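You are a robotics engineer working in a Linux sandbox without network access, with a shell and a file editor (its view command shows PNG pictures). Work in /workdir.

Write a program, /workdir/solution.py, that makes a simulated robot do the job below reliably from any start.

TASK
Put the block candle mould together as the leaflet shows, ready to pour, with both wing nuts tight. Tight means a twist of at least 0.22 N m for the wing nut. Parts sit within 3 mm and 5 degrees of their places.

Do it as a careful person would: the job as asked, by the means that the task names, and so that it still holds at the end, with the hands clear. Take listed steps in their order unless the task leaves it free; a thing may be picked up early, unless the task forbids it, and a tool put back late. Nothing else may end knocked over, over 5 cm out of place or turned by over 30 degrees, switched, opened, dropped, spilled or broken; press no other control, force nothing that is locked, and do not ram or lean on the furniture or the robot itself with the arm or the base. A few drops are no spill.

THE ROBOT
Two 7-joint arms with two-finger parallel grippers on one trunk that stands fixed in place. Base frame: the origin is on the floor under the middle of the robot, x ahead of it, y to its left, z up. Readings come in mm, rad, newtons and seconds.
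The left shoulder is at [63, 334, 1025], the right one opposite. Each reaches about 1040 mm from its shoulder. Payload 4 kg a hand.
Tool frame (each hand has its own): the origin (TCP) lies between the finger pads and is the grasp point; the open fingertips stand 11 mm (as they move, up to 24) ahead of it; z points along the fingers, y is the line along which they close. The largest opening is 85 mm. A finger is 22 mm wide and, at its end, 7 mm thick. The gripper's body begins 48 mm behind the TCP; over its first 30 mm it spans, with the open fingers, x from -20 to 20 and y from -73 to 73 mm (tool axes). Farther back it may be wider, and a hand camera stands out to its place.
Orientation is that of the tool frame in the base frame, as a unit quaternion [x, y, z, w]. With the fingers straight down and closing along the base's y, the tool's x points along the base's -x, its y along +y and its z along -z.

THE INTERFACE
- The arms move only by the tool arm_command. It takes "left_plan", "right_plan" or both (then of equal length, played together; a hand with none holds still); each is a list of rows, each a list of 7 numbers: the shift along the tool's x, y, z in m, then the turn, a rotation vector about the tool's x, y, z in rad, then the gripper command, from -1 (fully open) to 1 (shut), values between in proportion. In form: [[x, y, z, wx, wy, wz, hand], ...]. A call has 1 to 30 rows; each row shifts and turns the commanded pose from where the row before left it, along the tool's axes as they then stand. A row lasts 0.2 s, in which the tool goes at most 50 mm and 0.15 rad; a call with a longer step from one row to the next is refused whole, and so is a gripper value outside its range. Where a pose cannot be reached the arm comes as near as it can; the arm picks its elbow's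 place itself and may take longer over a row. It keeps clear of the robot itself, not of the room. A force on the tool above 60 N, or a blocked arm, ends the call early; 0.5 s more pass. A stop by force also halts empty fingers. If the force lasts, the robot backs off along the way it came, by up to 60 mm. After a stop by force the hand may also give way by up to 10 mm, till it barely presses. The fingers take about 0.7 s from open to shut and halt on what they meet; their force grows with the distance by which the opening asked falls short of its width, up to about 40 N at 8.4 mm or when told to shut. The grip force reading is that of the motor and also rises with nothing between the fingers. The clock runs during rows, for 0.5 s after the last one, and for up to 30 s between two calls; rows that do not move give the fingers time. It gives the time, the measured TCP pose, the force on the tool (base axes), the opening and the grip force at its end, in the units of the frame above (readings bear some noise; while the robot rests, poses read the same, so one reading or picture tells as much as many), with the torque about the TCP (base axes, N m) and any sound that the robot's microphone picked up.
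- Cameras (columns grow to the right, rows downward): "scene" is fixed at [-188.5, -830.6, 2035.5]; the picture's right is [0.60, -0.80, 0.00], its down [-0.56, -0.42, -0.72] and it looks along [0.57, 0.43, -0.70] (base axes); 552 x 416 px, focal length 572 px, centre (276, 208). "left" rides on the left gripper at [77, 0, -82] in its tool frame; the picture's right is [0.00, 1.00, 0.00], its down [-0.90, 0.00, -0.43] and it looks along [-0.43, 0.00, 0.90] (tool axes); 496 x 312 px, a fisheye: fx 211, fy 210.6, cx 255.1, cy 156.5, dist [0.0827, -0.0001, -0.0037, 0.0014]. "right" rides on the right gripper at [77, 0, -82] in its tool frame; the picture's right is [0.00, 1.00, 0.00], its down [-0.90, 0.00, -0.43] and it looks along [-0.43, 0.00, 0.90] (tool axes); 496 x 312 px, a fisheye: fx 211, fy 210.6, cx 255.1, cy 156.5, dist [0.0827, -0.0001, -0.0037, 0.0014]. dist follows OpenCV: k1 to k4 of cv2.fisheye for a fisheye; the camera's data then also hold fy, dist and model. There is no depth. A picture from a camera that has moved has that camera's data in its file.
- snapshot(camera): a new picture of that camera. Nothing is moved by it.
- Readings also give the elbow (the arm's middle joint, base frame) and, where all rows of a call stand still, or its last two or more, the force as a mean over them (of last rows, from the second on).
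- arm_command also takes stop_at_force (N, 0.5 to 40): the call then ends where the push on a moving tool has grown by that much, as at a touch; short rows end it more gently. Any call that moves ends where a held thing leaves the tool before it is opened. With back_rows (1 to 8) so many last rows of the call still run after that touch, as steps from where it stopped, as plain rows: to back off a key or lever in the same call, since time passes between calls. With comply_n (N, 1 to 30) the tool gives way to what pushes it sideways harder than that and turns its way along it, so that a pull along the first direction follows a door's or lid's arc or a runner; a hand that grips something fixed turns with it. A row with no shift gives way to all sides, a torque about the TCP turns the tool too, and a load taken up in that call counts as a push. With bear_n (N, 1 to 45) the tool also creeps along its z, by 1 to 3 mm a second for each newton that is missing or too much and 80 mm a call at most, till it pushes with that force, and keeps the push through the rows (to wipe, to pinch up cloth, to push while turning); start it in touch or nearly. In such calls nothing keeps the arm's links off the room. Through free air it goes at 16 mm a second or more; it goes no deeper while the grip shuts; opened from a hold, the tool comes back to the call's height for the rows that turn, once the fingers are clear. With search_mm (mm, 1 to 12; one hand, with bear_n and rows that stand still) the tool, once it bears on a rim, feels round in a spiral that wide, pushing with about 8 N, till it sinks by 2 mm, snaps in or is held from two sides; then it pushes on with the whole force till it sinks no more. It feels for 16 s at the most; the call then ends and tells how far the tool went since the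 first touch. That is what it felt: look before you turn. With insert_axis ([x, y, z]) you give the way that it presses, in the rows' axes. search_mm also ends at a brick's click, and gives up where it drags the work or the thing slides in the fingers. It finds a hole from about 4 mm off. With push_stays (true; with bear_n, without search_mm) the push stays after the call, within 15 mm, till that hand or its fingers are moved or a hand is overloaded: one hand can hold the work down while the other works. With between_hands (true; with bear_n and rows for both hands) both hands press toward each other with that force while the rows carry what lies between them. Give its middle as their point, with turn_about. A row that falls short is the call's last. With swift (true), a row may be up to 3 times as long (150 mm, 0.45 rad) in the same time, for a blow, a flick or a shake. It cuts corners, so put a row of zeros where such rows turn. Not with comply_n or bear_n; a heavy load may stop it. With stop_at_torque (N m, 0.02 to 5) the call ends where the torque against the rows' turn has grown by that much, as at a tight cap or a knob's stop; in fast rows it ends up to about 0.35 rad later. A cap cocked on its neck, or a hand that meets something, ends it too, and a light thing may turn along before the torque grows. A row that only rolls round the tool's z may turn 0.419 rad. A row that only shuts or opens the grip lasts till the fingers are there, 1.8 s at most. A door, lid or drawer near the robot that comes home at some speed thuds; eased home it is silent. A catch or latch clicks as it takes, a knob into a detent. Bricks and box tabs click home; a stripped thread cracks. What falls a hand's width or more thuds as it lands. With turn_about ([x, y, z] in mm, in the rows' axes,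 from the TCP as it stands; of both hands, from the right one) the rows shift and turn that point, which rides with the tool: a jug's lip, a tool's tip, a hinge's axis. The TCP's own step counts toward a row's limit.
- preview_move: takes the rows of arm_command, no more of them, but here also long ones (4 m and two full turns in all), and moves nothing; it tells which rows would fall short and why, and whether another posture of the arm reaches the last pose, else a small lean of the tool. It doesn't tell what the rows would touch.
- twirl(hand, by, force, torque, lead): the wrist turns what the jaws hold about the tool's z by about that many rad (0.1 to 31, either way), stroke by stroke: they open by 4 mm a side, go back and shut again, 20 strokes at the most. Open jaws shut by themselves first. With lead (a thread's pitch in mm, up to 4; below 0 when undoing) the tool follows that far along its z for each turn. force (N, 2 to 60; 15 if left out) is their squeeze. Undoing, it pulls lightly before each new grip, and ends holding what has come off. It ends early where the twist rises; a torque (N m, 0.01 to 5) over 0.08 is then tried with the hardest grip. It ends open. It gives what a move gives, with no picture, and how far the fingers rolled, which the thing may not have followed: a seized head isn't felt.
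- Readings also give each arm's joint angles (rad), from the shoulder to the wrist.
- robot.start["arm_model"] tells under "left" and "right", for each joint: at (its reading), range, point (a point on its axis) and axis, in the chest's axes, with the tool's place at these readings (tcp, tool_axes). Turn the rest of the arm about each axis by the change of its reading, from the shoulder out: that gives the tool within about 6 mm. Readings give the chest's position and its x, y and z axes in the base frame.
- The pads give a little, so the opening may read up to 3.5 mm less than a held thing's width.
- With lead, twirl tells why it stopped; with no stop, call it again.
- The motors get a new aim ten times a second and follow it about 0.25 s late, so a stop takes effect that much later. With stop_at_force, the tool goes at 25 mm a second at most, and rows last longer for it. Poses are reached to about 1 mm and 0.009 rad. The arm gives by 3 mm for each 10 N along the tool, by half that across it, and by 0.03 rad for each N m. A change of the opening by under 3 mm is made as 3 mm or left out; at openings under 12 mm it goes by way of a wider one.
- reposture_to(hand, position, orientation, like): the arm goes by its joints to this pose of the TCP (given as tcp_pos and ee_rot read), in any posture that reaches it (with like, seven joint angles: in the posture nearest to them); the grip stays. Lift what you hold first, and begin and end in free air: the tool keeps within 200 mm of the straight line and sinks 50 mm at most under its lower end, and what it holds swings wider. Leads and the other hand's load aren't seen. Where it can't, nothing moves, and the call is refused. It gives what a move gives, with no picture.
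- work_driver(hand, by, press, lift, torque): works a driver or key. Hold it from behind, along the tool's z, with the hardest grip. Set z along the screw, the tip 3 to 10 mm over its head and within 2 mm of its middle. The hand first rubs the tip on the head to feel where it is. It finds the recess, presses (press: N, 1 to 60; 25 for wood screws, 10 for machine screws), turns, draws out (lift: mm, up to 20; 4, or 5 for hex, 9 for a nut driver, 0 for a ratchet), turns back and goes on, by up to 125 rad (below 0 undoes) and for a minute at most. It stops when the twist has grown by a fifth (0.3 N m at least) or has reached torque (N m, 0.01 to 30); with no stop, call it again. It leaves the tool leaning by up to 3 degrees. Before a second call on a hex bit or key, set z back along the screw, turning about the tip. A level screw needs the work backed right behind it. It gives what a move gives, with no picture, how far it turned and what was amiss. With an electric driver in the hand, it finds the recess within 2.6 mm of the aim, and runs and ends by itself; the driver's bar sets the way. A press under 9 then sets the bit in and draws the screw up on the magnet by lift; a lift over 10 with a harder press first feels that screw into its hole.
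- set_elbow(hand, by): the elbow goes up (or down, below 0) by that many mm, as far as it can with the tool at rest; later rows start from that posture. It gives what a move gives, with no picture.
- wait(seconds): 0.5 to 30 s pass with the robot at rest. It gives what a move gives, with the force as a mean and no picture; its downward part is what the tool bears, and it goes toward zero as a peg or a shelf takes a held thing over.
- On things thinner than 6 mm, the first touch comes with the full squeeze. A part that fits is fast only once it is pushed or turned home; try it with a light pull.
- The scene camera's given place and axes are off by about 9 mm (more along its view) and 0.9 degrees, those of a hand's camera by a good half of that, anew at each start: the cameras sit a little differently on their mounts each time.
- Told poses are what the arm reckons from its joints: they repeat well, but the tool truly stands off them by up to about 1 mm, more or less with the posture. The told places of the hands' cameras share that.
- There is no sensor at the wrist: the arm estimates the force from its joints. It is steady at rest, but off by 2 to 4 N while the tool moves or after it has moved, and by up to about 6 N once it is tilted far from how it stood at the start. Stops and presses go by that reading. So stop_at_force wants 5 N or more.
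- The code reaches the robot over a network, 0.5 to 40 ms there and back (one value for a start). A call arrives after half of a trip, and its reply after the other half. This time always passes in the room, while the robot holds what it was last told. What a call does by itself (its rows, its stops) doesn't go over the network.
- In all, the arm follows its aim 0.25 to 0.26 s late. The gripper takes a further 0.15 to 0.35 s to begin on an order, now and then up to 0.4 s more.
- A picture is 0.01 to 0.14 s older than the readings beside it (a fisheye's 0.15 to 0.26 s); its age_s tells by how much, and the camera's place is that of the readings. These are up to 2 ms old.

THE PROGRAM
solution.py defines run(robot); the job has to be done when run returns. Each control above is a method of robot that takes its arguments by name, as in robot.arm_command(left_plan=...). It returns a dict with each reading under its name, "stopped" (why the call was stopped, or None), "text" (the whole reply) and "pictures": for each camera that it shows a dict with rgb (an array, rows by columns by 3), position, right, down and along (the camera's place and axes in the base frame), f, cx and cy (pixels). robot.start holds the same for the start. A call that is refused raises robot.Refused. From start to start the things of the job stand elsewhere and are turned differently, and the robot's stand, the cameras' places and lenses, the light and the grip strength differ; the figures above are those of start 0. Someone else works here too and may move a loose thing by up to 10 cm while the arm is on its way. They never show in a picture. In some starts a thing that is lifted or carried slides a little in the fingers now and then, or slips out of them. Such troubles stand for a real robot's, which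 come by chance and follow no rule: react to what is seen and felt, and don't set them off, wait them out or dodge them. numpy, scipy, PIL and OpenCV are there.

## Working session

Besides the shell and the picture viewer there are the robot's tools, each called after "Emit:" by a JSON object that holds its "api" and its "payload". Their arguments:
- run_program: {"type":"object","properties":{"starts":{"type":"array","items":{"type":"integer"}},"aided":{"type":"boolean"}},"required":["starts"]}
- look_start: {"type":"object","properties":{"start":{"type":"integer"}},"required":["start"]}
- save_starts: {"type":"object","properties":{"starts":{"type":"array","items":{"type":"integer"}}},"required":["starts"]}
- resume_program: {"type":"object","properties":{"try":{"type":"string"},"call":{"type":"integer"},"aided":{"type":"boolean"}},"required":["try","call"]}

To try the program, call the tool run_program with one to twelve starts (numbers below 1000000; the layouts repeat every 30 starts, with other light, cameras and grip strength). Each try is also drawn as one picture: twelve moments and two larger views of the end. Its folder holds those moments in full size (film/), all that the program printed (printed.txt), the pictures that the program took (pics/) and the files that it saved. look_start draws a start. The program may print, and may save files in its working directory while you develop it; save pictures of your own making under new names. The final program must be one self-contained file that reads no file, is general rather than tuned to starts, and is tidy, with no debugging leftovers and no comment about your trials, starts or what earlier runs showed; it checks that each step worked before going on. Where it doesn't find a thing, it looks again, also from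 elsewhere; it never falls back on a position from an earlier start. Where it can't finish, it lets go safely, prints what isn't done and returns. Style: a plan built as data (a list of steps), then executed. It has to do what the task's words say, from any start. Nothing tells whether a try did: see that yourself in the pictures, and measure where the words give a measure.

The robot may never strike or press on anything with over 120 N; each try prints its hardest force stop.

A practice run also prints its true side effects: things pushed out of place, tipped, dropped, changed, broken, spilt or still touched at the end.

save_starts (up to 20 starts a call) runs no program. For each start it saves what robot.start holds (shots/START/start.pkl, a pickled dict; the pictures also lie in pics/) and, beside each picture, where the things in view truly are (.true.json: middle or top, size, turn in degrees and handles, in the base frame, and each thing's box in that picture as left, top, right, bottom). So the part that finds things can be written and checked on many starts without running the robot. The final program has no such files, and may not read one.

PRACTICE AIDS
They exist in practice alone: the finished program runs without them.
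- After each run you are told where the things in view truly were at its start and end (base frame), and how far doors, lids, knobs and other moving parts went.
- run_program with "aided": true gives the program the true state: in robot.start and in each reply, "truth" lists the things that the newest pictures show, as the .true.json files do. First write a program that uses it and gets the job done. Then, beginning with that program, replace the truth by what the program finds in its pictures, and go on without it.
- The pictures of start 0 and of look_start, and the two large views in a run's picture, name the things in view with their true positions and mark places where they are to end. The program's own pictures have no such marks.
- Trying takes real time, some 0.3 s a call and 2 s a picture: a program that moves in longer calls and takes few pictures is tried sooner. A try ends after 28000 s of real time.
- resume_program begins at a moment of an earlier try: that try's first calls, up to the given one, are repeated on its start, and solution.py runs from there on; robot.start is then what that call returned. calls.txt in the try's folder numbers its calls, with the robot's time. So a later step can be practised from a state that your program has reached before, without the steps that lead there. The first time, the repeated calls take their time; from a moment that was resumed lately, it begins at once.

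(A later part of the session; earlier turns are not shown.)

```bash
cd /workdir && cat src/a_geometry.py src/d_arm.py src/e_grips.py
```

```text
"""Put the block candle mould together with the right arm and its hand camera.

Lengths are in mm, angles in degrees, and poses are 4 x 4 matrices.  Every part is
described by a model of its edges and solids.  The models are fitted to the pictures,
both where the parts stand and while they are held, and they also decide which grip
has room.  PLAN, at the end of the file, lists the steps in the leaflet's order.
"""
from contextlib import contextmanager, suppress
from dataclasses import dataclass, replace
from functools import lru_cache
from itertools import product
from typing import Callable, Optional, Sequence

import cv2
import numpy as np
from scipy.spatial.transform import Rotation

TABLE = 900.0


class Trouble(Exception):
    """A step can't be finished."""


class Slipped(Trouble):
    """The part is no longer in the fingers."""


class Blocked(Trouble):
    """A move didn't get through."""


# ---------------------------------------------------------------------- geometry

def frame(x=0.0, y=0.0, z=0.0, yaw=0.0):
    return twist([x, y, z, 0, 0, yaw])


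def twist(six):
    """Pose from a shift and a rotation vector; also takes a list of these."""
    six = np.asarray(six, float)
    pose = np.zeros(six.shape[:-1] + (4, 4))
    pose[..., :3, :3] = Rotation.from_rotvec(six[..., 3:], degrees=True).as_matrix()
    pose[..., :3, 3] = six[..., :3]
    pose[..., 3, 3] = 1
    return pose


def difference(start, end):
    """Shift and rotation vector that lead from one pose to another, in the first one's axes."""
    step = np.linalg.inv(start) @ end
    return np.r_[step[:3, 3], Rotation.from_matrix(step[:3, :3]).as_rotvec(degrees=True)]


def apply(pose, points):
    return np.asarray(points, float) @ np.swapaxes(pose[..., :3, :3], -1, -2) + pose[..., None, :3, 3]


def offset(one, other):
    return np.linalg.norm((one - other)[:3, 3])


def raised(pose, height):
    return frame(z=height) @ pose


def heading(pose):
    return np.degrees(np.arctan2(pose[1, 0], pose[0, 0]))


def tilt(pose):
    return np.degrees(np.arccos(np.clip(pose[2, 2], -1, 1)))


def straightened(pose, point):
    """The pose turned upright about one of its own points."""
    lean = np.cross(pose[:3, 2], (0, 0, 1))
    turn = twist([0, 0, 0, *tilt(pose) * lean / (np.linalg.norm(lean) + 1e-12)])
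    centre = frame(*apply(pose, [point])[0])
    return centre @ turn @ np.linalg.inv(centre) @ pose


def wrapped(angle, period=360):
    return (angle + period / 2) % period - period / 2


def pointing(yaw, lean):
    """Tool with its fingers down, leaning towards the direction yaw, its camera on that side."""
    return frame(yaw=yaw) @ twist([0, 0, 0, 0, -lean, 0]) @ np.diag([1.0, -1.0, -1.0, 1.0])


def box(x0, x1, y0, y1, z0, z1):
    return np.sort(np.array([[x0, y0, z0], [x1, y1, z1]], float), axis=0)


def skin(boxes, spacing):
    """Points on the faces of some boxes."""
    points = []
    for low, high in boxes:
        axes = [np.linspace(a, b, int(np.ceil((b - a) / spacing)) + 1) for a, b in zip(low, high)]
        grid = np.stack(np.meshgrid(*axes), -1).reshape(-1, 3)
        points.append(grid[((grid == low) | (grid == high)).any(1)])
    return np.vstack(points)


def distance(points, boxes, limit=20):
    """Least distance between any of the points and any of the boxes, up to a limit."""
    points = points[((points > boxes.min((0, 1)) - limit) & (points < boxes.max((0, 1)) + limit)).all(1)]
    outside = np.maximum(boxes[:, :1] - points, points - boxes[:, 1:]).clip(0)
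    return np.sqrt((outside ** 2).sum(2).min(initial=limit ** 2))


def screened(points, eye, boxes):
    """Which of the points are hidden from the eye by the boxes."""
    ray = eye - points
    ray[np.abs(ray) < 1e-9] = 1e-9
    a, b = (boxes[:, :1] + 0.15 - points) / ray, (boxes[:, 1:] - 0.15 - points) / ray
    enter, leave = np.minimum(a, b).max(2), np.maximum(a, b).min(2)
    return ((leave > enter.clip(0)) & (enter < 1)).any(0)



# --------------------------------------------------------------------------- arm

OPEN = 85.0
SHOULDER = np.array([60.0, -330.0, 1025.0])
UPPER_ARM, FOREARM = 420.7, 314.4
WRIST = 309.5        # from the wrist to the TCP
BEND = 113.0         # how far the wrist may bend, a little short of its stop
REACH = 724.0        # from the shoulder to the wrist, a little short of a straight arm
NEAR = 340.0         # least level distance between the two, lest the arm has to swing round
SWING = 125.0        # how far the camera's side may be turned from facing away from the shoulder
CRUISE = 155.0       # height over the table at which the hand and its load pass over the parts
ELBOW_UP = [0, 0.5, 0, 1, 0, 1.6, 0]
HAND = skin([box(-57, -33, -23, 23, -123, -82), box(36, 75, -15, 15, -127, -101), box(61, 104, -25, 25, -119, -80),
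             box(-38, 38, -38, 38, -131, -100), box(-48, 73, -48, 48, -220, -128), box(-48, 48, -48, 48, -340, -220)],
            spacing=9)


@lru_cache(maxsize=None)
def hand_points(opening):
    fingers = finger_boxes(opening)
    return np.vstack([skin(fingers[:4], 4), skin(fingers[4:], 8), HAND])


def bearing(pose):
    """Direction from the shoulder to a pose."""
    return np.degrees(np.arctan2(*(pose[:3, 3] - SHOULDER)[1::-1]))


def tool_yaw(tool):
    return np.degrees(np.arctan2(tool[0, 1], -tool[1, 1]))


def wrist_bend(tool):
    """The angle between the forearm and the fingers when the elbow is up."""
    x, y, z = (tool @ (0, 0, -WRIST, 1))[:3] - SHOULDER
    level, span = np.hypot(x, y), np.linalg.norm((x, y, z))
    fold = np.arccos(min((span ** 2 + FOREARM ** 2 - UPPER_ARM ** 2) / (2 * span * FOREARM), 1))
    slope = np.arctan2(z, level) - fold
    return np.degrees(np.arccos(tool[:3, 2] @ (x / level * np.cos(slope), y / level * np.cos(slope), np.sin(slope))))


def within_reach(tool):
    """The pose, shifted level towards or away from the shoulder as far as the arm and its wrist demand."""
    x, y, z = (tool @ (0, 0, -WRIST, 1))[:3] - SHOULDER
    level, pose = np.hypot(x, y), tool.copy()
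    for span in np.arange(np.clip(level, NEAR, np.sqrt(max(REACH ** 2 - z ** 2, NEAR ** 2))), NEAR - 1, -4):
        pose[:2, 3] = tool[:2, 3] + np.array([x, y]) * (span / level - 1)
        if wrist_bend(pose) < BEND:
            break
    return pose


def reachable(tool):
    """The hand is within reach, comes from above with its fingers level, and is neither turned nor bent too far."""
    return (tool[2, 2] < -0.48 and abs(tool[2, 1]) < 0.45 and abs(wrapped(tool_yaw(tool) - bearing(tool))) <= SWING
            and wrist_bend(tool) < BEND and offset(within_reach(tool), tool) < 0.1)


def ascent(tool, points, cruise=CRUISE):
    """Poses that take the tool up until some points of its own are all at the cruising height."""
    rise = max(TABLE + cruise - apply(tool, points)[:, 2].min(), 0)
    return [tool] + [within_reach(raised(tool, height)) for height in np.linspace(0, rise, int(rise / 12) + 2)[1:]]


def crossing(start, end):
    """Poses from one to another that never turn the camera's side to the robot."""
    turn = tool_yaw(end) - tool_yaw(start)
    rest = difference(frame(yaw=turn) @ start, end)[3:]
    poses = []
    for share in np.linspace(0, 1, int(max(offset(start, end) / 40, abs(turn) / 8)) + 2)[1:]:
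        pose = frame(yaw=share * turn) @ start @ twist([0, 0, 0, *share * rest])
        pose[:3, 3] = start[:3, 3] + share * (end - start)[:3, 3]
        poses.append(within_reach(pose))
    return poses


class Arm:
    """One arm: its latest readings, and its moves."""

    def __init__(self, robot, side):
        self.robot, self.side, self.opening = robot, side, OPEN
        self.loaded = 0                        # the width of what is lifted, if anything is
        self.read(robot.start)

    def read(self, reply):
        self.tool = frame(*reply[f"{self.side}_tcp_pos"])
        self.tool[:3, :3] = Rotation.from_quat(reply[f"{self.side}_ee_rot"]).as_matrix()
        self.width, self.torque = reply[f"{self.side}_grip_width"], reply[f"{self.side}_ft_torque"][2]

    def play(self, steps, **limits):
        """Run steps of the tool; tell whether one of the given limits ended them."""
        hand = 1 - 2 * self.opening / OPEN
        rows = [np.r_[np.divide(step[:3], 1000), np.radians(step[3:]), hand].tolist() for step in steps]
        for first in range(0, len(rows), 30):
            reply = self.robot.arm_command(**{f"{self.side}_plan": rows[first:first + 30]}, **limits)
            self.read(reply)
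            if "left the tool" in (reply["stopped"] or "") or self.width < min(self.loaded - 1.5, self.opening + 1):
                self.loaded = 0
                raise Slipped("the part slipped out of the fingers")
            if reply["stopped"]:
                if not limits:
                    raise Blocked(reply["stopped"])
                return True
        return False

    def move(self, *poses, stride=35, turn=8, **limits):
        """Go through some poses, by at most stride mm and turn degrees a row."""
        steps, loaded = [], self.loaded
        for start, end in zip((self.tool, *poses), poses):
            whole = difference(start, end)
            count = int(max(np.linalg.norm(whole[:3]) / stride, np.linalg.norm(whole[3:]) / turn)) + 1
            marks = start @ twist(np.linspace(0, 1, count + 1)[:, None] * whole)
            steps += [difference(a, b) for a, b in zip(marks, marks[1:])]
        try:
            return self.play(steps, **limits)
        except Slipped:
            if loaded:
                raise
        # The fingers have only left something that they pressed on.
        nearest = np.argmin([offset(self.tool, pose) for pose in poses])
        return self.move(*poses[nearest:], stride=stride, turn=turn, **limits)

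    def settle(self, goal, tolerance=0.3):
        """Go to a pose nearby, and take out what the arm falls short of it."""
        self.move(goal, stride=10)
        for _ in range(5):
            error = difference(self.tool, goal)
            if np.hypot(*(goal - self.tool)[:2, 3]) < tolerance and np.linalg.norm(error[3:]) < tolerance:
                break
            if offset(self.tool, goal) > 5:
                raise Blocked("the arm can't reach the part's place")
            self.play([0.7 * error, np.zeros(6)])

    def wiggle(self):
        """Bear down lightly and feel round in a small spiral, till what is held sinks."""
        self.play([np.zeros(6)] * 3, bear_n=8, search_mm=2, insert_axis=(-self.tool[2, :3]).tolist())

    def grip(self, opening):
        opening = float(np.clip(opening, 0, OPEN))
        if opening != self.opening:
            self.opening = opening
            self.play([np.zeros(6)])

    def rest(self):
        self.read(self.robot.wait(seconds=0.5))

    def reposture(self, goal):
        """Go by the joints to a pose in free air, with the elbow high."""
        try:
            self.read(self.robot.reposture_to(hand=self.side, position=goal[:3, 3].tolist(), like=ELBOW_UP,
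                                              orientation=Rotation.from_matrix(goal[:3, :3]).as_quat().tolist()))
        except self.robot.Refused as refusal:
            raise Blocked("the arm can't get where it has to go") from refusal

    def unfold(self, x, y):
        self.move(raised(self.tool, max(TABLE + 300 - self.tool[2, 3], 0)))
        self.reposture(frame(x, y, TABLE + 300) @ pointing(0, 0))

    def look(self):
        self.rest()
        return View(self.robot.snapshot(camera=self.side)["pictures"][self.side], self.tool, self.width)


# ------------------------------------------------------------------------- grips

@dataclass(frozen=True)
class Grip:
    """Two faces of a part on which the fingers can close."""
    width: float             # between the faces, when they are gripped
    low: float               # how low the fingertips go ...
    top: float               # ... and where the faces end, over the part's foot
    leans: tuple             # how far the hand may lean, the best first
    yaws: tuple = (0,)       # where it may lean to; the fingers close across that
    at: tuple = (0, 0)       # the middle between the faces
    spare: float = 14        # how much wider the fingers open to take the part ...
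    slack: float = 5         # ... and to let it go
    squeeze: float = 11      # how much narrower they are told to shut

    def pads(self, lean, depth):
        """The tool's pose about a point that is to lie between the pads, their lowest corner this far under it."""
        slope, side = np.tan(np.radians(abs(lean))) + 1e-9, -1 if lean < 0 else 1
        back = (min(22 * np.cos(np.radians(lean)), depth / slope) - depth * slope) / 2
        return frame(-side * back, 0, -depth) @ pointing(0, lean) @ frame(side * 11, 0, -fingertip(self.width))

    def tool(self, yaw, lean):
        """The tool's pose in the frame of the part as it stands upright."""
        return frame(*self.at, self.top, yaw) @ self.pads(lean, self.top - self.low)

    def tool_from_above(self, pose, yaw, lean, depth):
        """The tool's pose in the frame of the part as it lies at some pose."""
        faces = frame(*self.at, (self.low + self.top) / 2, yaw)
        x, _, z = (pose @ faces)[2, :3]
        return faces @ twist([0, 0, 0, 0, np.degrees(np.arctan2(x, z)), 0]) @ self.pads(lean, depth)


@dataclass(frozen=True)
class Seat:
    """Where a part belongs on the mould."""
    places: tuple            # poses on the base; it may take any that is free
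    lead: float              # how high over its place it first meets anything
    period: float = 180      # the turn after which it sits just as well
    aside: tuple = (0, 0)    # it waits this far to the side till it is aimed
    ledge: float = 0         # there it touches down at this height, to tell how far it has sunk in the fingers
    short: float = 0         # it is let go this far over its place ...
    snug: float = 4          # ... or up to this much higher, if it sticks ...
    finish: Optional[Callable] = None      # ... and this takes it the rest of the way
    drops: float = 0         # it drops this last bit by itself, so the fingers need no room there
    feel: float = 1.0        # spacing of the spots at which to feel for the way in
    swings: bool = False     # the part swings in the fingers, so they go back to the middle once its tip is in
    wiggles: int = 0         # at how many steps on its way it may have to be worked down
    skews: Sequence = ()     # groups of like shifts and turns by which it may be off its place, other than straight up
    landmark: bool = False   # its colour marks the mould from then on


@dataclass
class Hold:
    """A way to take a part and put it somewhere."""
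    part: Part
    grip: Grip
    turn: float              # under which of its symmetries the part is taken
    tool: np.ndarray         # in the frame of the part so turned
    place: Optional[np.ndarray] = None     # in the frame of the mould's base
    cost: float = 0


def turns(period):
    return np.arange(0, 360, max(period, 30))


def cramp(vision, hold, pose, spare, lift):
    """How short of room the hand is on its way down to a hold on the part at some pose, and up again."""
    part, tool = hold.part, pose @ hold.tool
    if not (reachable(tool) and reachable(raised(tool, lift))):
        return np.inf
    hand = hand_points(hold.grip.width + spare)
    elsewhere = None if np.allclose(pose, part.pose @ frame(yaw=hold.turn)) else part
    if apply(tool, hand)[:, 2].min() < TABLE + 0.4 or vision.room(apply(tool, hand), but=elsewhere) < 0.4:
        return np.inf
    load = apply(np.linalg.inv(hold.tool), skin(part.shape.solids, 8)) if lift else hand[:1]
    room = np.inf
    for step in ascent(raised(tool, 4), np.vstack([hand, load])):
        room = min(room, vision.room(apply(step, hand), but=elsewhere))
        if np.hypot(*(step - tool)[:2, 3]) > 0.5:
            room = min(room, vision.room(apply(step, load), but=part) - 3)
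        if room < 2:
            return np.inf
    return 1.5 * max(0, 7 - room)


def awkwardness(tool):
    return abs(wrapped(tool_yaw(tool) - bearing(tool))) / 45 + 10 * abs(tool[2, 1])


def holds(part):
    """All the ways to take a part where it stands or lies."""
    for (rank, grip), turn in product(enumerate(part.grips), turns(part.shape.period)):
        pose = part.pose @ frame(yaw=turn)
        for yaw in grip.yaws:
            tools = [(order, grip.tool(yaw, lean)) for order, lean in enumerate(grip.leans)]
            if part.leans() and abs((pose @ frame(yaw=yaw))[2, 1]) < 0.4:
                tools += [(abs(lean) / 10 + order, grip.tool_from_above(pose, yaw, lean, depth))
                          for lean, (order, depth) in product(range(-40, 61, 10), enumerate((6, 4, 2.5, 1)))]
            for cost, tool in tools:
                if reachable(pose @ tool):
                    cost += 4 * rank + 3 * (yaw % 30 > 0) + awkwardness(pose @ tool)
                    yield Hold(part, grip, turn, tool, cost=cost)


def best_hold(vision, parts, base, places, lift=5, short=0):
    """The easiest way, with room at both ends, to take one of the parts to one of the places; None if there is none."""
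    best = None
    for hold in sorted((hold for part in parts for hold in holds(part)), key=lambda option: option.cost):
        if best and hold.cost >= best.cost:
            break
        ends = [place for place in places if reachable(raised(base @ place @ hold.tool, short))]
        if ends:
            hold.cost += cramp(vision, hold, hold.part.pose @ frame(yaw=hold.turn), hold.grip.spare, hold.part.lift)
        for place in ends:
            cost, least = hold.cost + awkwardness(base @ place @ hold.tool), best.cost if best else np.inf
            if cost < least:
                cost += cramp(vision, hold, raised(base @ place, short), hold.grip.slack, lift)
            if cost < least:
                best = replace(hold, place=place, cost=cost)
    return best


def ring_grips(x, y, height, **options):
    leans = (40, 35, 45, 30, 50, 25, 20, 10, 0)
    return Grip(x, 1.5, height, leans, (90,), (0, -7), **options), Grip(y, 1.5, height, leans, **options)


def kit():
    """The parts, in the order in which they are looked for."""
    leans = (25, 30, 35, 40, 20, 45, 10, 0)
    pinches = [Grip(2.8, 72, 90, (10, 5, 15, 0), (90, 270), (21.6, 0), spare=12, slack=10)]
    pinches += [Grip(2.8, 79, 90, leans, (yaw, yaw + 180), at, spare=12, slack=10)
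                for yaw, at in ((90, (21.6, 0)), (0, (10, 16.6)), (0, (10, -16.6)))]
    rods = [Grip(12, low, low + 14, (45, 50, 40, 55), tuple(range(0, 360, 15)), (x, 0), spare=10, slack=10)
            for low in (36, 58) for x in (-ROD, ROD)]
    outsides = [Grip(36, 68, 84, (), (0, 180), (12, 0)), Grip(23, 68, 84, (), (90, 270), (11.5, 0))]
    hub = Grip(14, 1.5, 10, (35, 30, 40, 25, 45, 20, 10, 0), (0, -12, 12), slack=8)
    wings = Grip(36, 14, 18, (), (90,))
    head, shaft = Grip(11, 100, 112.5, (5, 10, 15, 20, 25, 30, 35)), Grip(3, 58, 62, ())
    cup, spout = Grip(44.5, 54, 67, (20, 25, 30, 10, 35)), [Grip(8, low, low + 8, ()) for low in (22, 0)]
    flat = (FIRM, SUNK, TURNED)
    return [
        Part("base", base_shape(), rods, lift=0),
        Part("leaflet", leaflet_shape()),
        Part("rack", rack_shape()),
        Part("seal", seal_shape(), ring_grips(54.5, 45, 11.6, spare=21, slack=13, squeeze=0), flat[:2], soft=True),
        Part("wide band", band_shape(30.8, 25.8, blue), ring_grips(61.6, 51.6, 14), flat, reversible=True),
        Part("narrow band", band_shape(27.8, 22.8, yellow), ring_grips(55.6, 45.6, 14), flat, reversible=True),
        *(Part("half", half_shape(), pinches + outsides, (FIRM, SUNK)) for _ in range(2)),
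        Part("bridge", bridge_shape(), [Grip(24, 3, 10, (0, 10, 20), (0, 180), slack=8)], flat,
             level=16, lift=20, reversible=True),
        Part("funnel", funnel_shape(), [cup, *spout], (FIRM,), level=30, lift=20, stands=False),
        Part("pin", pin_shape(), [head, shaft], (FIRM, ROLLED), level=12, lift=38, stands=False),
        *(Part("nut", nut_shape(), [hub, wings], flat, level=8, lift=20) for _ in range(2)),
    ]
```

Emit:
{"api": "run_program", "payload": {"starts": [360,361,362,363,364,365,366,367,368,369,370,371]}}

```text
start 360: the program ran to its end; ended at 1034 s after 649 calls; force stops 0; side effects: none; picture: runs/052_start360/film.png
truly, at the start (base frame, mm): mould base middle [622.0, -209.0, 967.0], turned -99.0 degrees; mould seal middle [661.0, -49.0, 906.0], turned -66.0 degrees; mould half middle [654.0, 79.0, 945.0], turned -83.0 degrees; mould half middle [556.0, 165.0, 945.0], turned 103.0 degrees; wide clamp band middle [552.0, -61.0, 907.0], turned -83.0 degrees; narrow clamp band middle [647.0, 155.0, 907.0], turned -57.0 degrees; mould bridge middle [615.0, -484.0, 921.0], turned -102.0 degrees; wick pin middle [761.0, -465.0, 968.0], turned -102.0 degrees; filling funnel middle [743.0, -553.0, 963.0], turned -102.0 degrees; wing nut middle [688.0, -454.0, 918.0], turned -110.0 degrees; wing nut middle [668.0, -542.0, 918.0], turned -94.0 degrees; leaflet middle [824.0, 54.0, 1033.0], turned -93.0 degrees; fittings rack middle [683.0, -499.0, 922.0], turned -102.0 degrees; top black chest drawer middle [649.0, -190.0, 765.0], slid to 0.0 (shut 0.0, open 353.0)
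truly, at the end (base frame, mm): mould base middle [622.0, -208.0, 967.0], turned -99.0 degrees; mould seal middle [623.0, -208.0, 922.0], turned -99.0 degrees; mould half middle [620.0, -222.0, 965.0], turned -99.0 degrees; mould half middle [624.0, -194.0, 965.0], turned 81.0 degrees; wide clamp band middle [622.0, -208.0, 955.0], turned -99.0 degrees; narrow clamp band middle [622.0, -208.0, 989.0], turned -99.0 degrees; mould bridge middle [622.0, -209.0, 1015.0], turned -98.0 degrees; wick pin middle [622.0, -209.0, 980.0], turned -81.0 degrees; filling funnel middle [621.0, -222.0, 1040.0], turned -51.0 degrees; wing nut middle [613.0, -266.0, 1031.0], turned 161.0 degrees; wing nut middle [631.0, -151.0, 1031.0], turned -13.0 degrees; fittings rack middle [683.0, -499.0, 922.0], turned -102.0 degrees
truly, parts that move: top black chest drawer slides from 0 (shut) to 353 (open) mm: 0 at the start, 0 to 0 on the way, 0 at the end; second black chest drawer slides from 0 (shut) to 353 (open) mm: 0 at the start, 0 to 0 on the way, 0 at the end
The mould is ready to pour.

start 361: the program ran to its end; ended at 1012 s after 651 calls; force stops 0; side effects: none; picture: runs/052_start361/film.png
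truly, at the start (base frame, mm): mould base middle [612.0, -222.0, 967.0], turned -79.0 degrees; mould seal middle [637.0, -79.0, 906.0], turned -93.0 degrees; mould half middle [665.0, 23.0, 945.0], turned -100.0 degrees; mould half middle [672.0, 144.0, 945.0], turned 91.0 degrees; wide clamp band middle [536.0, -67.0, 907.0], turned -98.0 degrees; narrow clamp band middle [573.0, 58.0, 907.0], turned -89.0 degrees; mould bridge middle [582.0, -466.0, 921.0], turned -111.0 degrees; wick pin middle [730.0, -470.0, 968.0], turned -111.0 degrees; filling funnel middle [698.0, -554.0, 963.0], turned -111.0 degrees; wing nut middle [659.0, -447.0, 918.0], turned -119.0 degrees; wing nut middle [627.0, -532.0, 918.0], turned -103.0 degrees; leaflet middle [820.0, 89.0, 1033.0], turned -87.0 degrees
truly, at the end (base frame, mm): mould base middle [612.0, -222.0, 967.0], turned -79.0 degrees; mould seal middle [612.0, -222.0, 922.0], turned -79.0 degrees; mould half middle [614.0, -236.0, 965.0], turned -79.0 degrees; mould half middle [609.0, -208.0, 965.0], turned 101.0 degrees; wide clamp band middle [611.0, -222.0, 955.0], turned -79.0 degrees; narrow clamp band middle [612.0, -223.0, 989.0], turned -80.0 degrees; mould bridge middle [612.0, -222.0, 1015.0], turned -79.0 degrees; wick pin middle [612.0, -222.0, 980.0], turned -100.0 degrees; filling funnel middle [615.0, -235.0, 1040.0], turned -71.0 degrees; wing nut middle [601.0, -165.0, 1031.0], turned -175.0 degrees; wing nut middle [623.0, -279.0, 1031.0], turned -24.0 degrees; fittings rack middle [647.0, -491.0, 922.0], turned -111.0 degrees
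truly, parts that move: top black chest drawer slides from 0 (shut) to 353 (open) mm: 0 at the start, 0 to 0 on the way, 0 at the end; second black chest drawer slides from 0 (shut) to 353 (open) mm: 0 at the start, 0 to 0 on the way, 0 at the end
The mould is ready to pour.

start 362: the program ran to its end; ended at 1057 s after 687 calls; force stops 0; side effects: none; picture: runs/052_start362/film.png
truly, at the start (base frame, mm): mould base middle [696.0, -237.0, 967.0], turned -80.0 degrees; mould seal middle [555.0, -159.0, 906.0], turned -88.0 degrees; mould half middle [650.0, 65.0, 945.0], turned -110.0 degrees; mould half middle [649.0, 165.0, 945.0], turned 74.0 degrees; wide clamp band middle [565.0, -32.0, 907.0], turned -89.0 degrees; narrow clamp band middle [563.0, 122.0, 907.0], turned -65.0 degrees; mould bridge middle [542.0, -478.0, 921.0], turned -92.0 degrees; wick pin middle [683.0, -434.0, 968.0], turned -92.0 degrees; filling funnel middle [680.0, -524.0, 963.0], turned -92.0 degrees; wing nut middle [608.0, -436.0, 918.0], turned -100.0 degrees; wing nut middle [605.0, -526.0, 918.0], turned -84.0 degrees; fittings rack middle [612.0, -481.0, 922.0], turned -92.0 degrees
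truly, at the end (base frame, mm): mould base middle [696.0, -237.0, 967.0], turned -80.0 degrees; mould seal middle [696.0, -238.0, 922.0], turned -80.0 degrees; mould half middle [698.0, -252.0, 965.0], turned -80.0 degrees; mould half middle [693.0, -224.0, 965.0], turned 100.0 degrees; wide clamp band middle [695.0, -238.0, 955.0], turned -80.0 degrees; narrow clamp band middle [563.0, 122.0, 907.0], turned -65.0 degrees; mould bridge middle [542.0, -478.0, 921.0], turned -92.0 degrees; wick pin middle [683.0, -434.0, 968.0], turned -92.0 degrees; filling funnel middle [680.0, -524.0, 963.0], turned -92.0 degrees; wing nut middle [608.0, -436.0, 918.0], turned -100.0 degrees; wing nut middle [605.0, -526.0, 918.0], turned -84.0 degrees; fittings rack middle [612.0, -481.0, 922.0], turned -92.0 degrees
truly, parts that move: top black chest drawer slides from 0 (shut) to 353 (open) mm: 0 at the start, 0 to 0 on the way, 0 at the end; second black chest drawer slides from 0 (shut) to 353 (open) mm: 0 at the start, 0 to 0 on the way, 0 at the end
Stopped: there is no room to take the wide band. Not done: slide the wide band on; slide the narrow band on; have the studs within reach; lay the bridge on the studs; screw the first wing nut tight; screw the second wing nut tight; push the wick pin in; set the funnel in

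start 363: the program ran to its end; ended at 1157 s after 730 calls; force stops 0; side effects: none; picture: runs/052_start363/film.png
truly, at the start (base frame, mm): mould base middle [646.0, -240.0, 967.0], turned -89.0 degrees; mould seal middle [678.0, -69.0, 906.0], turned -97.0 degrees; mould half middle [656.0, 66.0, 945.0], turned -61.0 degrees; mould half middle [662.0, 150.0, 945.0], turned 115.0 degrees; wide clamp band middle [561.0, -98.0, 907.0], turned -123.0 degrees; narrow clamp band middle [569.0, 11.0, 907.0], turned -63.0 degrees; mould bridge middle [598.0, -482.0, 921.0], turned -103.0 degrees; wick pin middle [745.0, -466.0, 968.0], turned -103.0 degrees; filling funnel middle [725.0, -553.0, 963.0], turned -103.0 degrees; wing nut middle [671.0, -453.0, 918.0], turned -111.0 degrees; wing nut middle [651.0, -541.0, 918.0], turned -95.0 degrees
truly, at the end (base frame, mm): mould base middle [645.0, -240.0, 967.0], turned -89.0 degrees; mould seal middle [646.0, -241.0, 922.0], turned -90.0 degrees; mould half middle [645.0, -255.0, 965.0], turned -90.0 degrees; mould half middle [645.0, -226.0, 965.0], turned 91.0 degrees; wide clamp band middle [645.0, -241.0, 955.0], turned -90.0 degrees; narrow clamp band middle [645.0, -240.0, 989.0], turned -90.0 degrees; mould bridge middle [646.0, -239.0, 1015.0], turned -89.0 degrees; wick pin middle [645.0, -239.0, 980.0], turned -102.0 degrees; filling funnel middle [645.0, -253.0, 1040.0], turned -73.0 degrees; wing nut middle [645.0, -182.0, 1031.0], turned 172.0 degrees; wing nut middle [646.0, -298.0, 1031.0], turned -26.0 degrees; fittings rack middle [666.0, -498.0, 922.0], turned -103.0 degrees
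truly, parts that move: top black chest drawer slides from 0 (shut) to 353 (open) mm: 0 at the start, 0 to 0 on the way, 0 at the end; second black chest drawer slides from 0 (shut) to 353 (open) mm: 0 at the start, 0 to 0 on the way, 0 at the end
The mould is ready to pour.

start 364: the program ran to its end; ended at 1111 s after 700 calls; force stops 0; side effects: none; picture: runs/052_start364/film.png
truly, at the start (base frame, mm): mould base middle [617.0, -214.0, 967.0], turned -74.0 degrees; mould seal middle [665.0, -46.0, 906.0], turned -88.0 degrees; mould half middle [683.0, 57.0, 945.0], turned -67.0 degrees; mould half middle [569.0, 157.0, 945.0], turned 102.0 degrees; wide clamp band middle [571.0, -14.0, 907.0], turned -107.0 degrees; narrow clamp band middle [558.0, 77.0, 907.0], turned -73.0 degrees; mould bridge middle [577.0, -455.0, 921.0], turned -91.0 degrees; wick pin middle [717.0, -407.0, 968.0], turned -91.0 degrees; filling funnel middle [717.0, -497.0, 963.0], turned -91.0 degrees; wing nut middle [643.0, -411.0, 918.0], turned -99.0 degrees; wing nut middle [641.0, -501.0, 918.0], turned -83.0 degrees; leaflet middle [826.0, 54.0, 1033.0], turned -90.0 degrees; fittings rack middle [647.0, -456.0, 922.0], turned -91.0 degrees
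truly, at the end (base frame, mm): mould base middle [617.0, -214.0, 967.0], turned -74.0 degrees; mould seal middle [617.0, -214.0, 922.0], turned -74.0 degrees; mould half middle [620.0, -227.0, 965.0], turned -74.0 degrees; mould half middle [613.0, -200.0, 965.0], turned 106.0 degrees; wide clamp band middle [616.0, -213.0, 955.0], turned -74.0 degrees; narrow clamp band middle [617.0, -214.0, 989.0], turned -75.0 degrees; mould bridge middle [617.0, -213.0, 1015.0], turned -74.0 degrees; wick pin middle [617.0, -214.0, 980.0], turned -64.0 degrees; filling funnel middle [621.0, -226.0, 1040.0], turned -75.0 degrees; wing nut middle [633.0, -270.0, 1031.0], turned -43.0 degrees; wing nut middle [601.0, -158.0, 1031.0], turned -21.0 degrees; fittings rack middle [647.0, -456.0, 922.0], turned -91.0 degrees
truly, parts that move: top black chest drawer slides from 0 (shut) to 353 (open) mm: 0 at the start, 0 to 0 on the way, 0 at the end; second black chest drawer slides from 0 (shut) to 353 (open) mm: 0 at the start, 0 to 0 on the way, 0 at the end
The mould is ready to pour.

start 365: the program ran to its end; ended at 1029 s after 655 calls; force stops 0; side effects: none; picture: runs/052_start365/film.png
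truly, at the start (base frame, mm): mould base middle [660.0, -236.0, 967.0], turned -83.0 degrees; mould seal middle [615.0, -81.0, 906.0], turned -90.0 degrees; mould half middle [635.0, 72.0, 945.0], turned -81.0 degrees; mould half middle [667.0, 129.0, 945.0], turned 116.0 degrees; wide clamp band middle [540.0, -43.0, 907.0], turned -83.0 degrees; narrow clamp band middle [532.0, 91.0, 907.0], turned -84.0 degrees; mould bridge middle [649.0, -453.0, 921.0], turned -92.0 degrees; wick pin middle [790.0, -407.0, 968.0], turned -92.0 degrees; filling funnel middle [787.0, -497.0, 963.0], turned -92.0 degrees; wing nut middle [715.0, -410.0, 918.0], turned -100.0 degrees; wing nut middle [712.0, -500.0, 918.0], turned -84.0 degrees; leaflet middle [832.0, 82.0, 1033.0], turned -90.0 degrees
truly, at the end (base frame, mm): mould base middle [659.0, -236.0, 967.0], turned -83.0 degrees; mould seal middle [660.0, -236.0, 922.0], turned -83.0 degrees; mould half middle [662.0, -250.0, 965.0], turned -83.0 degrees; mould half middle [658.0, -222.0, 965.0], turned 97.0 degrees; wide clamp band middle [660.0, -236.0, 955.0], turned -83.0 degrees; narrow clamp band middle [660.0, -236.0, 989.0], turned -83.0 degrees; mould bridge middle [660.0, -237.0, 1015.0], turned -83.0 degrees; wick pin middle [659.0, -236.0, 980.0], turned -97.0 degrees; filling funnel middle [661.0, -250.0, 1040.0], turned -83.0 degrees; wing nut middle [652.0, -179.0, 1031.0], turned 179.0 degrees; wing nut middle [667.0, -294.0, 1031.0], turned -24.0 degrees; fittings rack middle [719.0, -455.0, 922.0], turned -92.0 degrees
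truly, parts that move: top black chest drawer slides from 0 (shut) to 353 (open) mm: 0 at the start, 0 to 0 on the way, 0 at the end; second black chest drawer slides from 0 (shut) to 353 (open) mm: 0 at the start, 0 to 0 on the way, 0 at the end
The mould is ready to pour.

start 366: the program ran to its end; ended at 1334 s after 842 calls; force stops 0; side effects: none; picture: runs/052_start366/film.png
truly, at the start (base frame, mm): mould base middle [625.0, -223.0, 967.0], turned -89.0 degrees; mould seal middle [640.0, -73.0, 906.0], turned -89.0 degrees; mould half middle [639.0, 52.0, 945.0], turned -83.0 degrees; mould half middle [560.0, 163.0, 945.0], turned 75.0 degrees; wide clamp band middle [566.0, -76.0, 907.0], turned -80.0 degrees; narrow clamp band middle [556.0, 86.0, 907.0], turned -109.0 degrees; mould bridge middle [562.0, -452.0, 921.0], turned -97.0 degrees; wick pin middle [707.0, -420.0, 968.0], turned -97.0 degrees; filling funnel middle [696.0, -509.0, 963.0], turned -97.0 degrees; wing nut middle [632.0, -415.0, 918.0], turned -105.0 degrees; wing nut middle [621.0, -505.0, 918.0], turned -89.0 degrees; leaflet middle [808.0, 55.0, 1033.0], turned -94.0 degrees
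truly, at the end (base frame, mm): mould base middle [625.0, -223.0, 967.0], turned -89.0 degrees; mould seal middle [624.0, -223.0, 922.0], turned -89.0 degrees; mould half middle [624.0, -237.0, 965.0], turned -89.0 degrees; mould half middle [624.0, -209.0, 965.0], turned 91.0 degrees; wide clamp band middle [624.0, -223.0, 955.0], turned -89.0 degrees; narrow clamp band middle [624.0, -223.0, 989.0], turned -89.0 degrees; mould bridge middle [624.0, -222.0, 1015.0], turned -89.0 degrees; wick pin middle [625.0, -223.0, 980.0], turned -99.0 degrees; filling funnel middle [624.0, -235.0, 1040.0], turned -61.0 degrees; wing nut middle [624.0, -165.0, 1031.0], turned 177.0 degrees; wing nut middle [625.0, -281.0, 1031.0], turned -37.0 degrees; fittings rack middle [631.0, -460.0, 922.0], turned -97.0 degrees
truly, parts that move: top black chest drawer slides from 0 (shut) to 353 (open) mm: 0 at the start, 0 to 0 on the way, 0 at the end; second black chest drawer slides from 0 (shut) to 353 (open) mm: 0 at the start, 0 to 0 on the way, 0 at the end
The mould is ready to pour.

start 367: the program ran to its end; ended at 1031 s after 644 calls; force stops 0; side effects: none; picture: runs/052_start367/film.png
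truly, at the start (base frame, mm): mould base middle [654.0, -232.0, 967.0], turned -81.0 degrees; mould seal middle [620.0, -86.0, 906.0], turned -74.0 degrees; mould half middle [651.0, 60.0, 945.0], turned -89.0 degrees; mould half middle [573.0, 168.0, 945.0], turned 96.0 degrees; wide clamp band middle [544.0, 9.0, 907.0], turned -88.0 degrees; narrow clamp band middle [673.0, 125.0, 907.0], turned -68.0 degrees; mould bridge middle [615.0, -504.0, 921.0], turned -66.0 degrees; wick pin middle [722.0, -401.0, 968.0], turned -66.0 degrees; filling funnel middle [759.0, -483.0, 963.0], turned -66.0 degrees; wing nut middle [656.0, -436.0, 918.0], turned -74.0 degrees; wing nut middle [693.0, -518.0, 918.0], turned -58.0 degrees
truly, at the end (base frame, mm): mould base middle [654.0, -232.0, 967.0], turned -82.0 degrees; mould seal middle [654.0, -232.0, 922.0], turned -82.0 degrees; mould half middle [656.0, -247.0, 965.0], turned -82.0 degrees; mould half middle [652.0, -218.0, 965.0], turned 98.0 degrees; wide clamp band middle [654.0, -233.0, 955.0], turned -82.0 degrees; narrow clamp band middle [654.0, -232.0, 989.0], turned -82.0 degrees; mould bridge middle [654.0, -231.0, 1015.0], turned -82.0 degrees; wick pin middle [654.0, -232.0, 980.0], turned -56.0 degrees; filling funnel middle [656.0, -245.0, 1040.0], turned -57.0 degrees; wing nut middle [646.0, -175.0, 1031.0], turned -26.0 degrees; wing nut middle [663.0, -289.0, 1031.0], turned -29.0 degrees; fittings rack middle [678.0, -476.0, 922.0], turned -65.0 degrees
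truly, parts that move: top black chest drawer slides from 0 (shut) to 353 (open) mm: 0 at the start, 0 to 0 on the way, 0 at the end; second black chest drawer slides from 0 (shut) to 353 (open) mm: 0 at the start, 0 to 0 on the way, 0 at the end
The mould is ready to pour.

start 368: the program ran to its end; ended at 1076 s after 678 calls; force stops 0; side effects: none; picture: runs/052_start368/film.png
truly, at the start (base frame, mm): mould base middle [637.0, -226.0, 967.0], turned -87.0 degrees; mould seal middle [655.0, -58.0, 906.0], turned -91.0 degrees; mould half middle [655.0, 53.0, 945.0], turned -71.0 degrees; mould half middle [641.0, 155.0, 945.0], turned 121.0 degrees; wide clamp band middle [570.0, -74.0, 907.0], turned -102.0 degrees; narrow clamp band middle [559.0, 58.0, 907.0], turned -51.0 degrees; mould bridge middle [565.0, -502.0, 921.0], turned -81.0 degrees; wick pin middle [695.0, -431.0, 968.0], turned -81.0 degrees; filling funnel middle [709.0, -519.0, 963.0], turned -81.0 degrees; wing nut middle [622.0, -447.0, 918.0], turned -89.0 degrees; wing nut middle [636.0, -536.0, 918.0], turned -73.0 degrees; leaflet middle [808.0, 94.0, 1033.0], turned -88.0 degrees
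truly, at the end (base frame, mm): mould base middle [636.0, -226.0, 967.0], turned -87.0 degrees; mould seal middle [637.0, -226.0, 922.0], turned -87.0 degrees; mould half middle [637.0, -240.0, 965.0], turned -88.0 degrees; mould half middle [636.0, -212.0, 965.0], turned 93.0 degrees; wide clamp band middle [636.0, -226.0, 955.0], turned -88.0 degrees; narrow clamp band middle [637.0, -226.0, 989.0], turned -88.0 degrees; mould bridge middle [636.0, -226.0, 1015.0], turned -87.0 degrees; wick pin middle [636.0, -226.0, 980.0], turned -78.0 degrees; filling funnel middle [637.0, -239.0, 1040.0], turned -49.0 degrees; wing nut middle [634.0, -168.0, 1031.0], turned -23.0 degrees; wing nut middle [639.0, -284.0, 1031.0], turned -27.0 degrees; fittings rack middle [634.0, -491.0, 922.0], turned -81.0 degrees
truly, parts that move: top black chest drawer slides from 0 (shut) to 353 (open) mm: 0 at the start, 0 to 0 on the way, 0 at the end; second black chest drawer slides from 0 (shut) to 353 (open) mm: 0 at the start, 0 to 0 on the way, 0 at the end
The mould is ready to pour.

start 369: the program ran to its end; ended at 1130 s after 705 calls; force stops 0; side effects: none; picture: runs/052_start369/film.png
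truly, at the start (base frame, mm): mould base middle [643.0, -229.0, 967.0], turned -89.0 degrees; mould seal middle [658.0, -45.0, 906.0], turned -78.0 degrees; mould half middle [665.0, 67.0, 945.0], turned -92.0 degrees; mould half middle [584.0, 155.0, 945.0], turned 78.0 degrees; wide clamp band middle [559.0, -61.0, 907.0], turned -116.0 degrees; narrow clamp band middle [539.0, 45.0, 907.0], turned -94.0 degrees; mould bridge middle [587.0, -489.0, 921.0], turned -95.0 degrees; wick pin middle [730.0, -451.0, 968.0], turned -95.0 degrees; filling funnel middle [723.0, -540.0, 963.0], turned -95.0 degrees; wing nut middle [656.0, -449.0, 918.0], turned -103.0 degrees; wing nut middle [648.0, -539.0, 918.0], turned -87.0 degrees; leaflet middle [811.0, 93.0, 1033.0], turned -91.0 degrees; top black chest drawer middle [649.0, -190.0, 765.0], slid to 0.0 (shut 0.0, open 353.0)
truly, at the end (base frame, mm): mould base middle [643.0, -229.0, 967.0], turned -89.0 degrees; mould seal middle [643.0, -230.0, 922.0], turned -90.0 degrees; mould half middle [643.0, -244.0, 965.0], turned -89.0 degrees; mould half middle [643.0, -215.0, 965.0], turned 91.0 degrees; wide clamp band middle [643.0, -230.0, 955.0], turned -89.0 degrees; narrow clamp band middle [643.0, -230.0, 989.0], turned -89.0 degrees; mould bridge middle [643.0, -230.0, 1015.0], turned -89.0 degrees; wick pin middle [643.0, -229.0, 980.0], turned -97.0 degrees; filling funnel middle [643.0, -243.0, 1040.0], turned -64.0 degrees; wing nut middle [642.0, -171.0, 1031.0], turned -17.0 degrees; wing nut middle [644.0, -287.0, 1031.0], turned -26.0 degrees; fittings rack middle [657.0, -495.0, 922.0], turned -95.0 degrees
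truly, parts that move: top black chest drawer slides from 0 (shut) to 353 (open) mm: 0 at the start, 0 to 0 on the way, 0 at the end; second black chest drawer slides from 0 (shut) to 353 (open) mm: 0 at the start, 0 to 0 on the way, 0 at the end
The mould is ready to pour.

start 370: the program ran to its end; ended at 1275 s after 797 calls; force stops 0; side effects: none; picture: runs/052_start370/film.png
truly, at the start (base frame, mm): mould base middle [627.0, -198.0, 967.0], turned -89.0 degrees; mould seal middle [684.0, -16.0, 906.0], turned -81.0 degrees; mould half middle [685.0, 82.0, 945.0], turned -91.0 degrees; mould half middle [662.0, 142.0, 945.0], turned 77.0 degrees; wide clamp band middle [567.0, -15.0, 907.0], turned -78.0 degrees; narrow clamp band middle [549.0, 115.0, 907.0], turned -100.0 degrees; mould bridge middle [591.0, -403.0, 921.0], turned -92.0 degrees; wick pin middle [732.0, -358.0, 968.0], turned -92.0 degrees; filling funnel middle [730.0, -447.0, 963.0], turned -92.0 degrees; wing nut middle [657.0, -360.0, 918.0], turned -100.0 degrees; wing nut middle [655.0, -450.0, 918.0], turned -84.0 degrees; fittings rack middle [661.0, -405.0, 922.0], turned -92.0 degrees
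truly, at the end (base frame, mm): mould base middle [627.0, -198.0, 967.0], turned -89.0 degrees; mould seal middle [626.0, -197.0, 922.0], turned -88.0 degrees; mould half middle [627.0, -211.0, 965.0], turned -89.0 degrees; mould half middle [626.0, -183.0, 965.0], turned 91.0 degrees; wide clamp band middle [626.0, -197.0, 955.0], turned -89.0 degrees; narrow clamp band middle [627.0, -197.0, 989.0], turned -89.0 degrees; mould bridge middle [627.0, -197.0, 1015.0], turned -89.0 degrees; wick pin middle [628.0, -197.0, 980.0], turned -90.0 degrees; filling funnel middle [628.0, -210.0, 1040.0], turned -92.0 degrees; wing nut middle [625.0, -140.0, 1031.0], turned 166.0 degrees; wing nut middle [628.0, -256.0, 1031.0], turned -30.0 degrees; fittings rack middle [661.0, -405.0, 922.0], turned -92.0 degrees
truly, parts that move: top black chest drawer slides from 0 (shut) to 353 (open) mm: 0 at the start, 0 to 0 on the way, 0 at the end; second black chest drawer slides from 0 (shut) to 353 (open) mm: 0 at the start, 0 to 0 on the way, 0 at the end
The mould is ready to pour.

start 371: the program ran to its end; ended at 1113 s after 715 calls; force stops 0; side effects: none; picture: runs/052_start371/film.png
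truly, at the start (base frame, mm): mould base middle [657.0, -229.0, 967.0], turned -84.0 degrees; mould seal middle [639.0, -51.0, 906.0], turned -120.0 degrees; mould half middle [669.0, 45.0, 945.0], turned -73.0 degrees; mould half middle [571.0, 156.0, 945.0], turned 108.0 degrees; wide clamp band middle [544.0, -78.0, 907.0], turned -106.0 degrees; narrow clamp band middle [554.0, 45.0, 907.0], turned -120.0 degrees; mould bridge middle [587.0, -454.0, 921.0], turned -90.0 degrees; wick pin middle [726.0, -404.0, 968.0], turned -90.0 degrees; filling funnel middle [727.0, -493.0, 963.0], turned -90.0 degrees; wing nut middle [651.0, -409.0, 918.0], turned -98.0 degrees; wing nut middle [652.0, -499.0, 918.0], turned -82.0 degrees
truly, at the end (base frame, mm): mould base middle [656.0, -229.0, 967.0], turned -84.0 degrees; mould seal middle [656.0, -229.0, 922.0], turned -84.0 degrees; mould half middle [658.0, -243.0, 965.0], turned -83.0 degrees; mould half middle [654.0, -215.0, 965.0], turned 97.0 degrees; wide clamp band middle [656.0, -229.0, 955.0], turned -83.0 degrees; narrow clamp band middle [656.0, -230.0, 989.0], turned -83.0 degrees; mould bridge middle [656.0, -230.0, 1015.0], turned -84.0 degrees; wick pin middle [656.0, -229.0, 980.0], turned -71.0 degrees; filling funnel middle [658.0, -243.0, 1040.0], turned -84.0 degrees; wing nut middle [650.0, -172.0, 1031.0], turned 173.0 degrees; wing nut middle [663.0, -287.0, 1031.0], turned -25.0 degrees; fittings rack middle [657.0, -454.0, 922.0], turned -89.0 degrees
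truly, parts that move: top black chest drawer slides from 0 (shut) to 353 (open) mm: 0 at the start, 0 to 0 on the way, 0 at the end; second black chest drawer slides from 0 (shut) to 353 (open) mm: 0 at the start, 0 to 0 on the way, 0 at the end
The mould is ready to pour.
```

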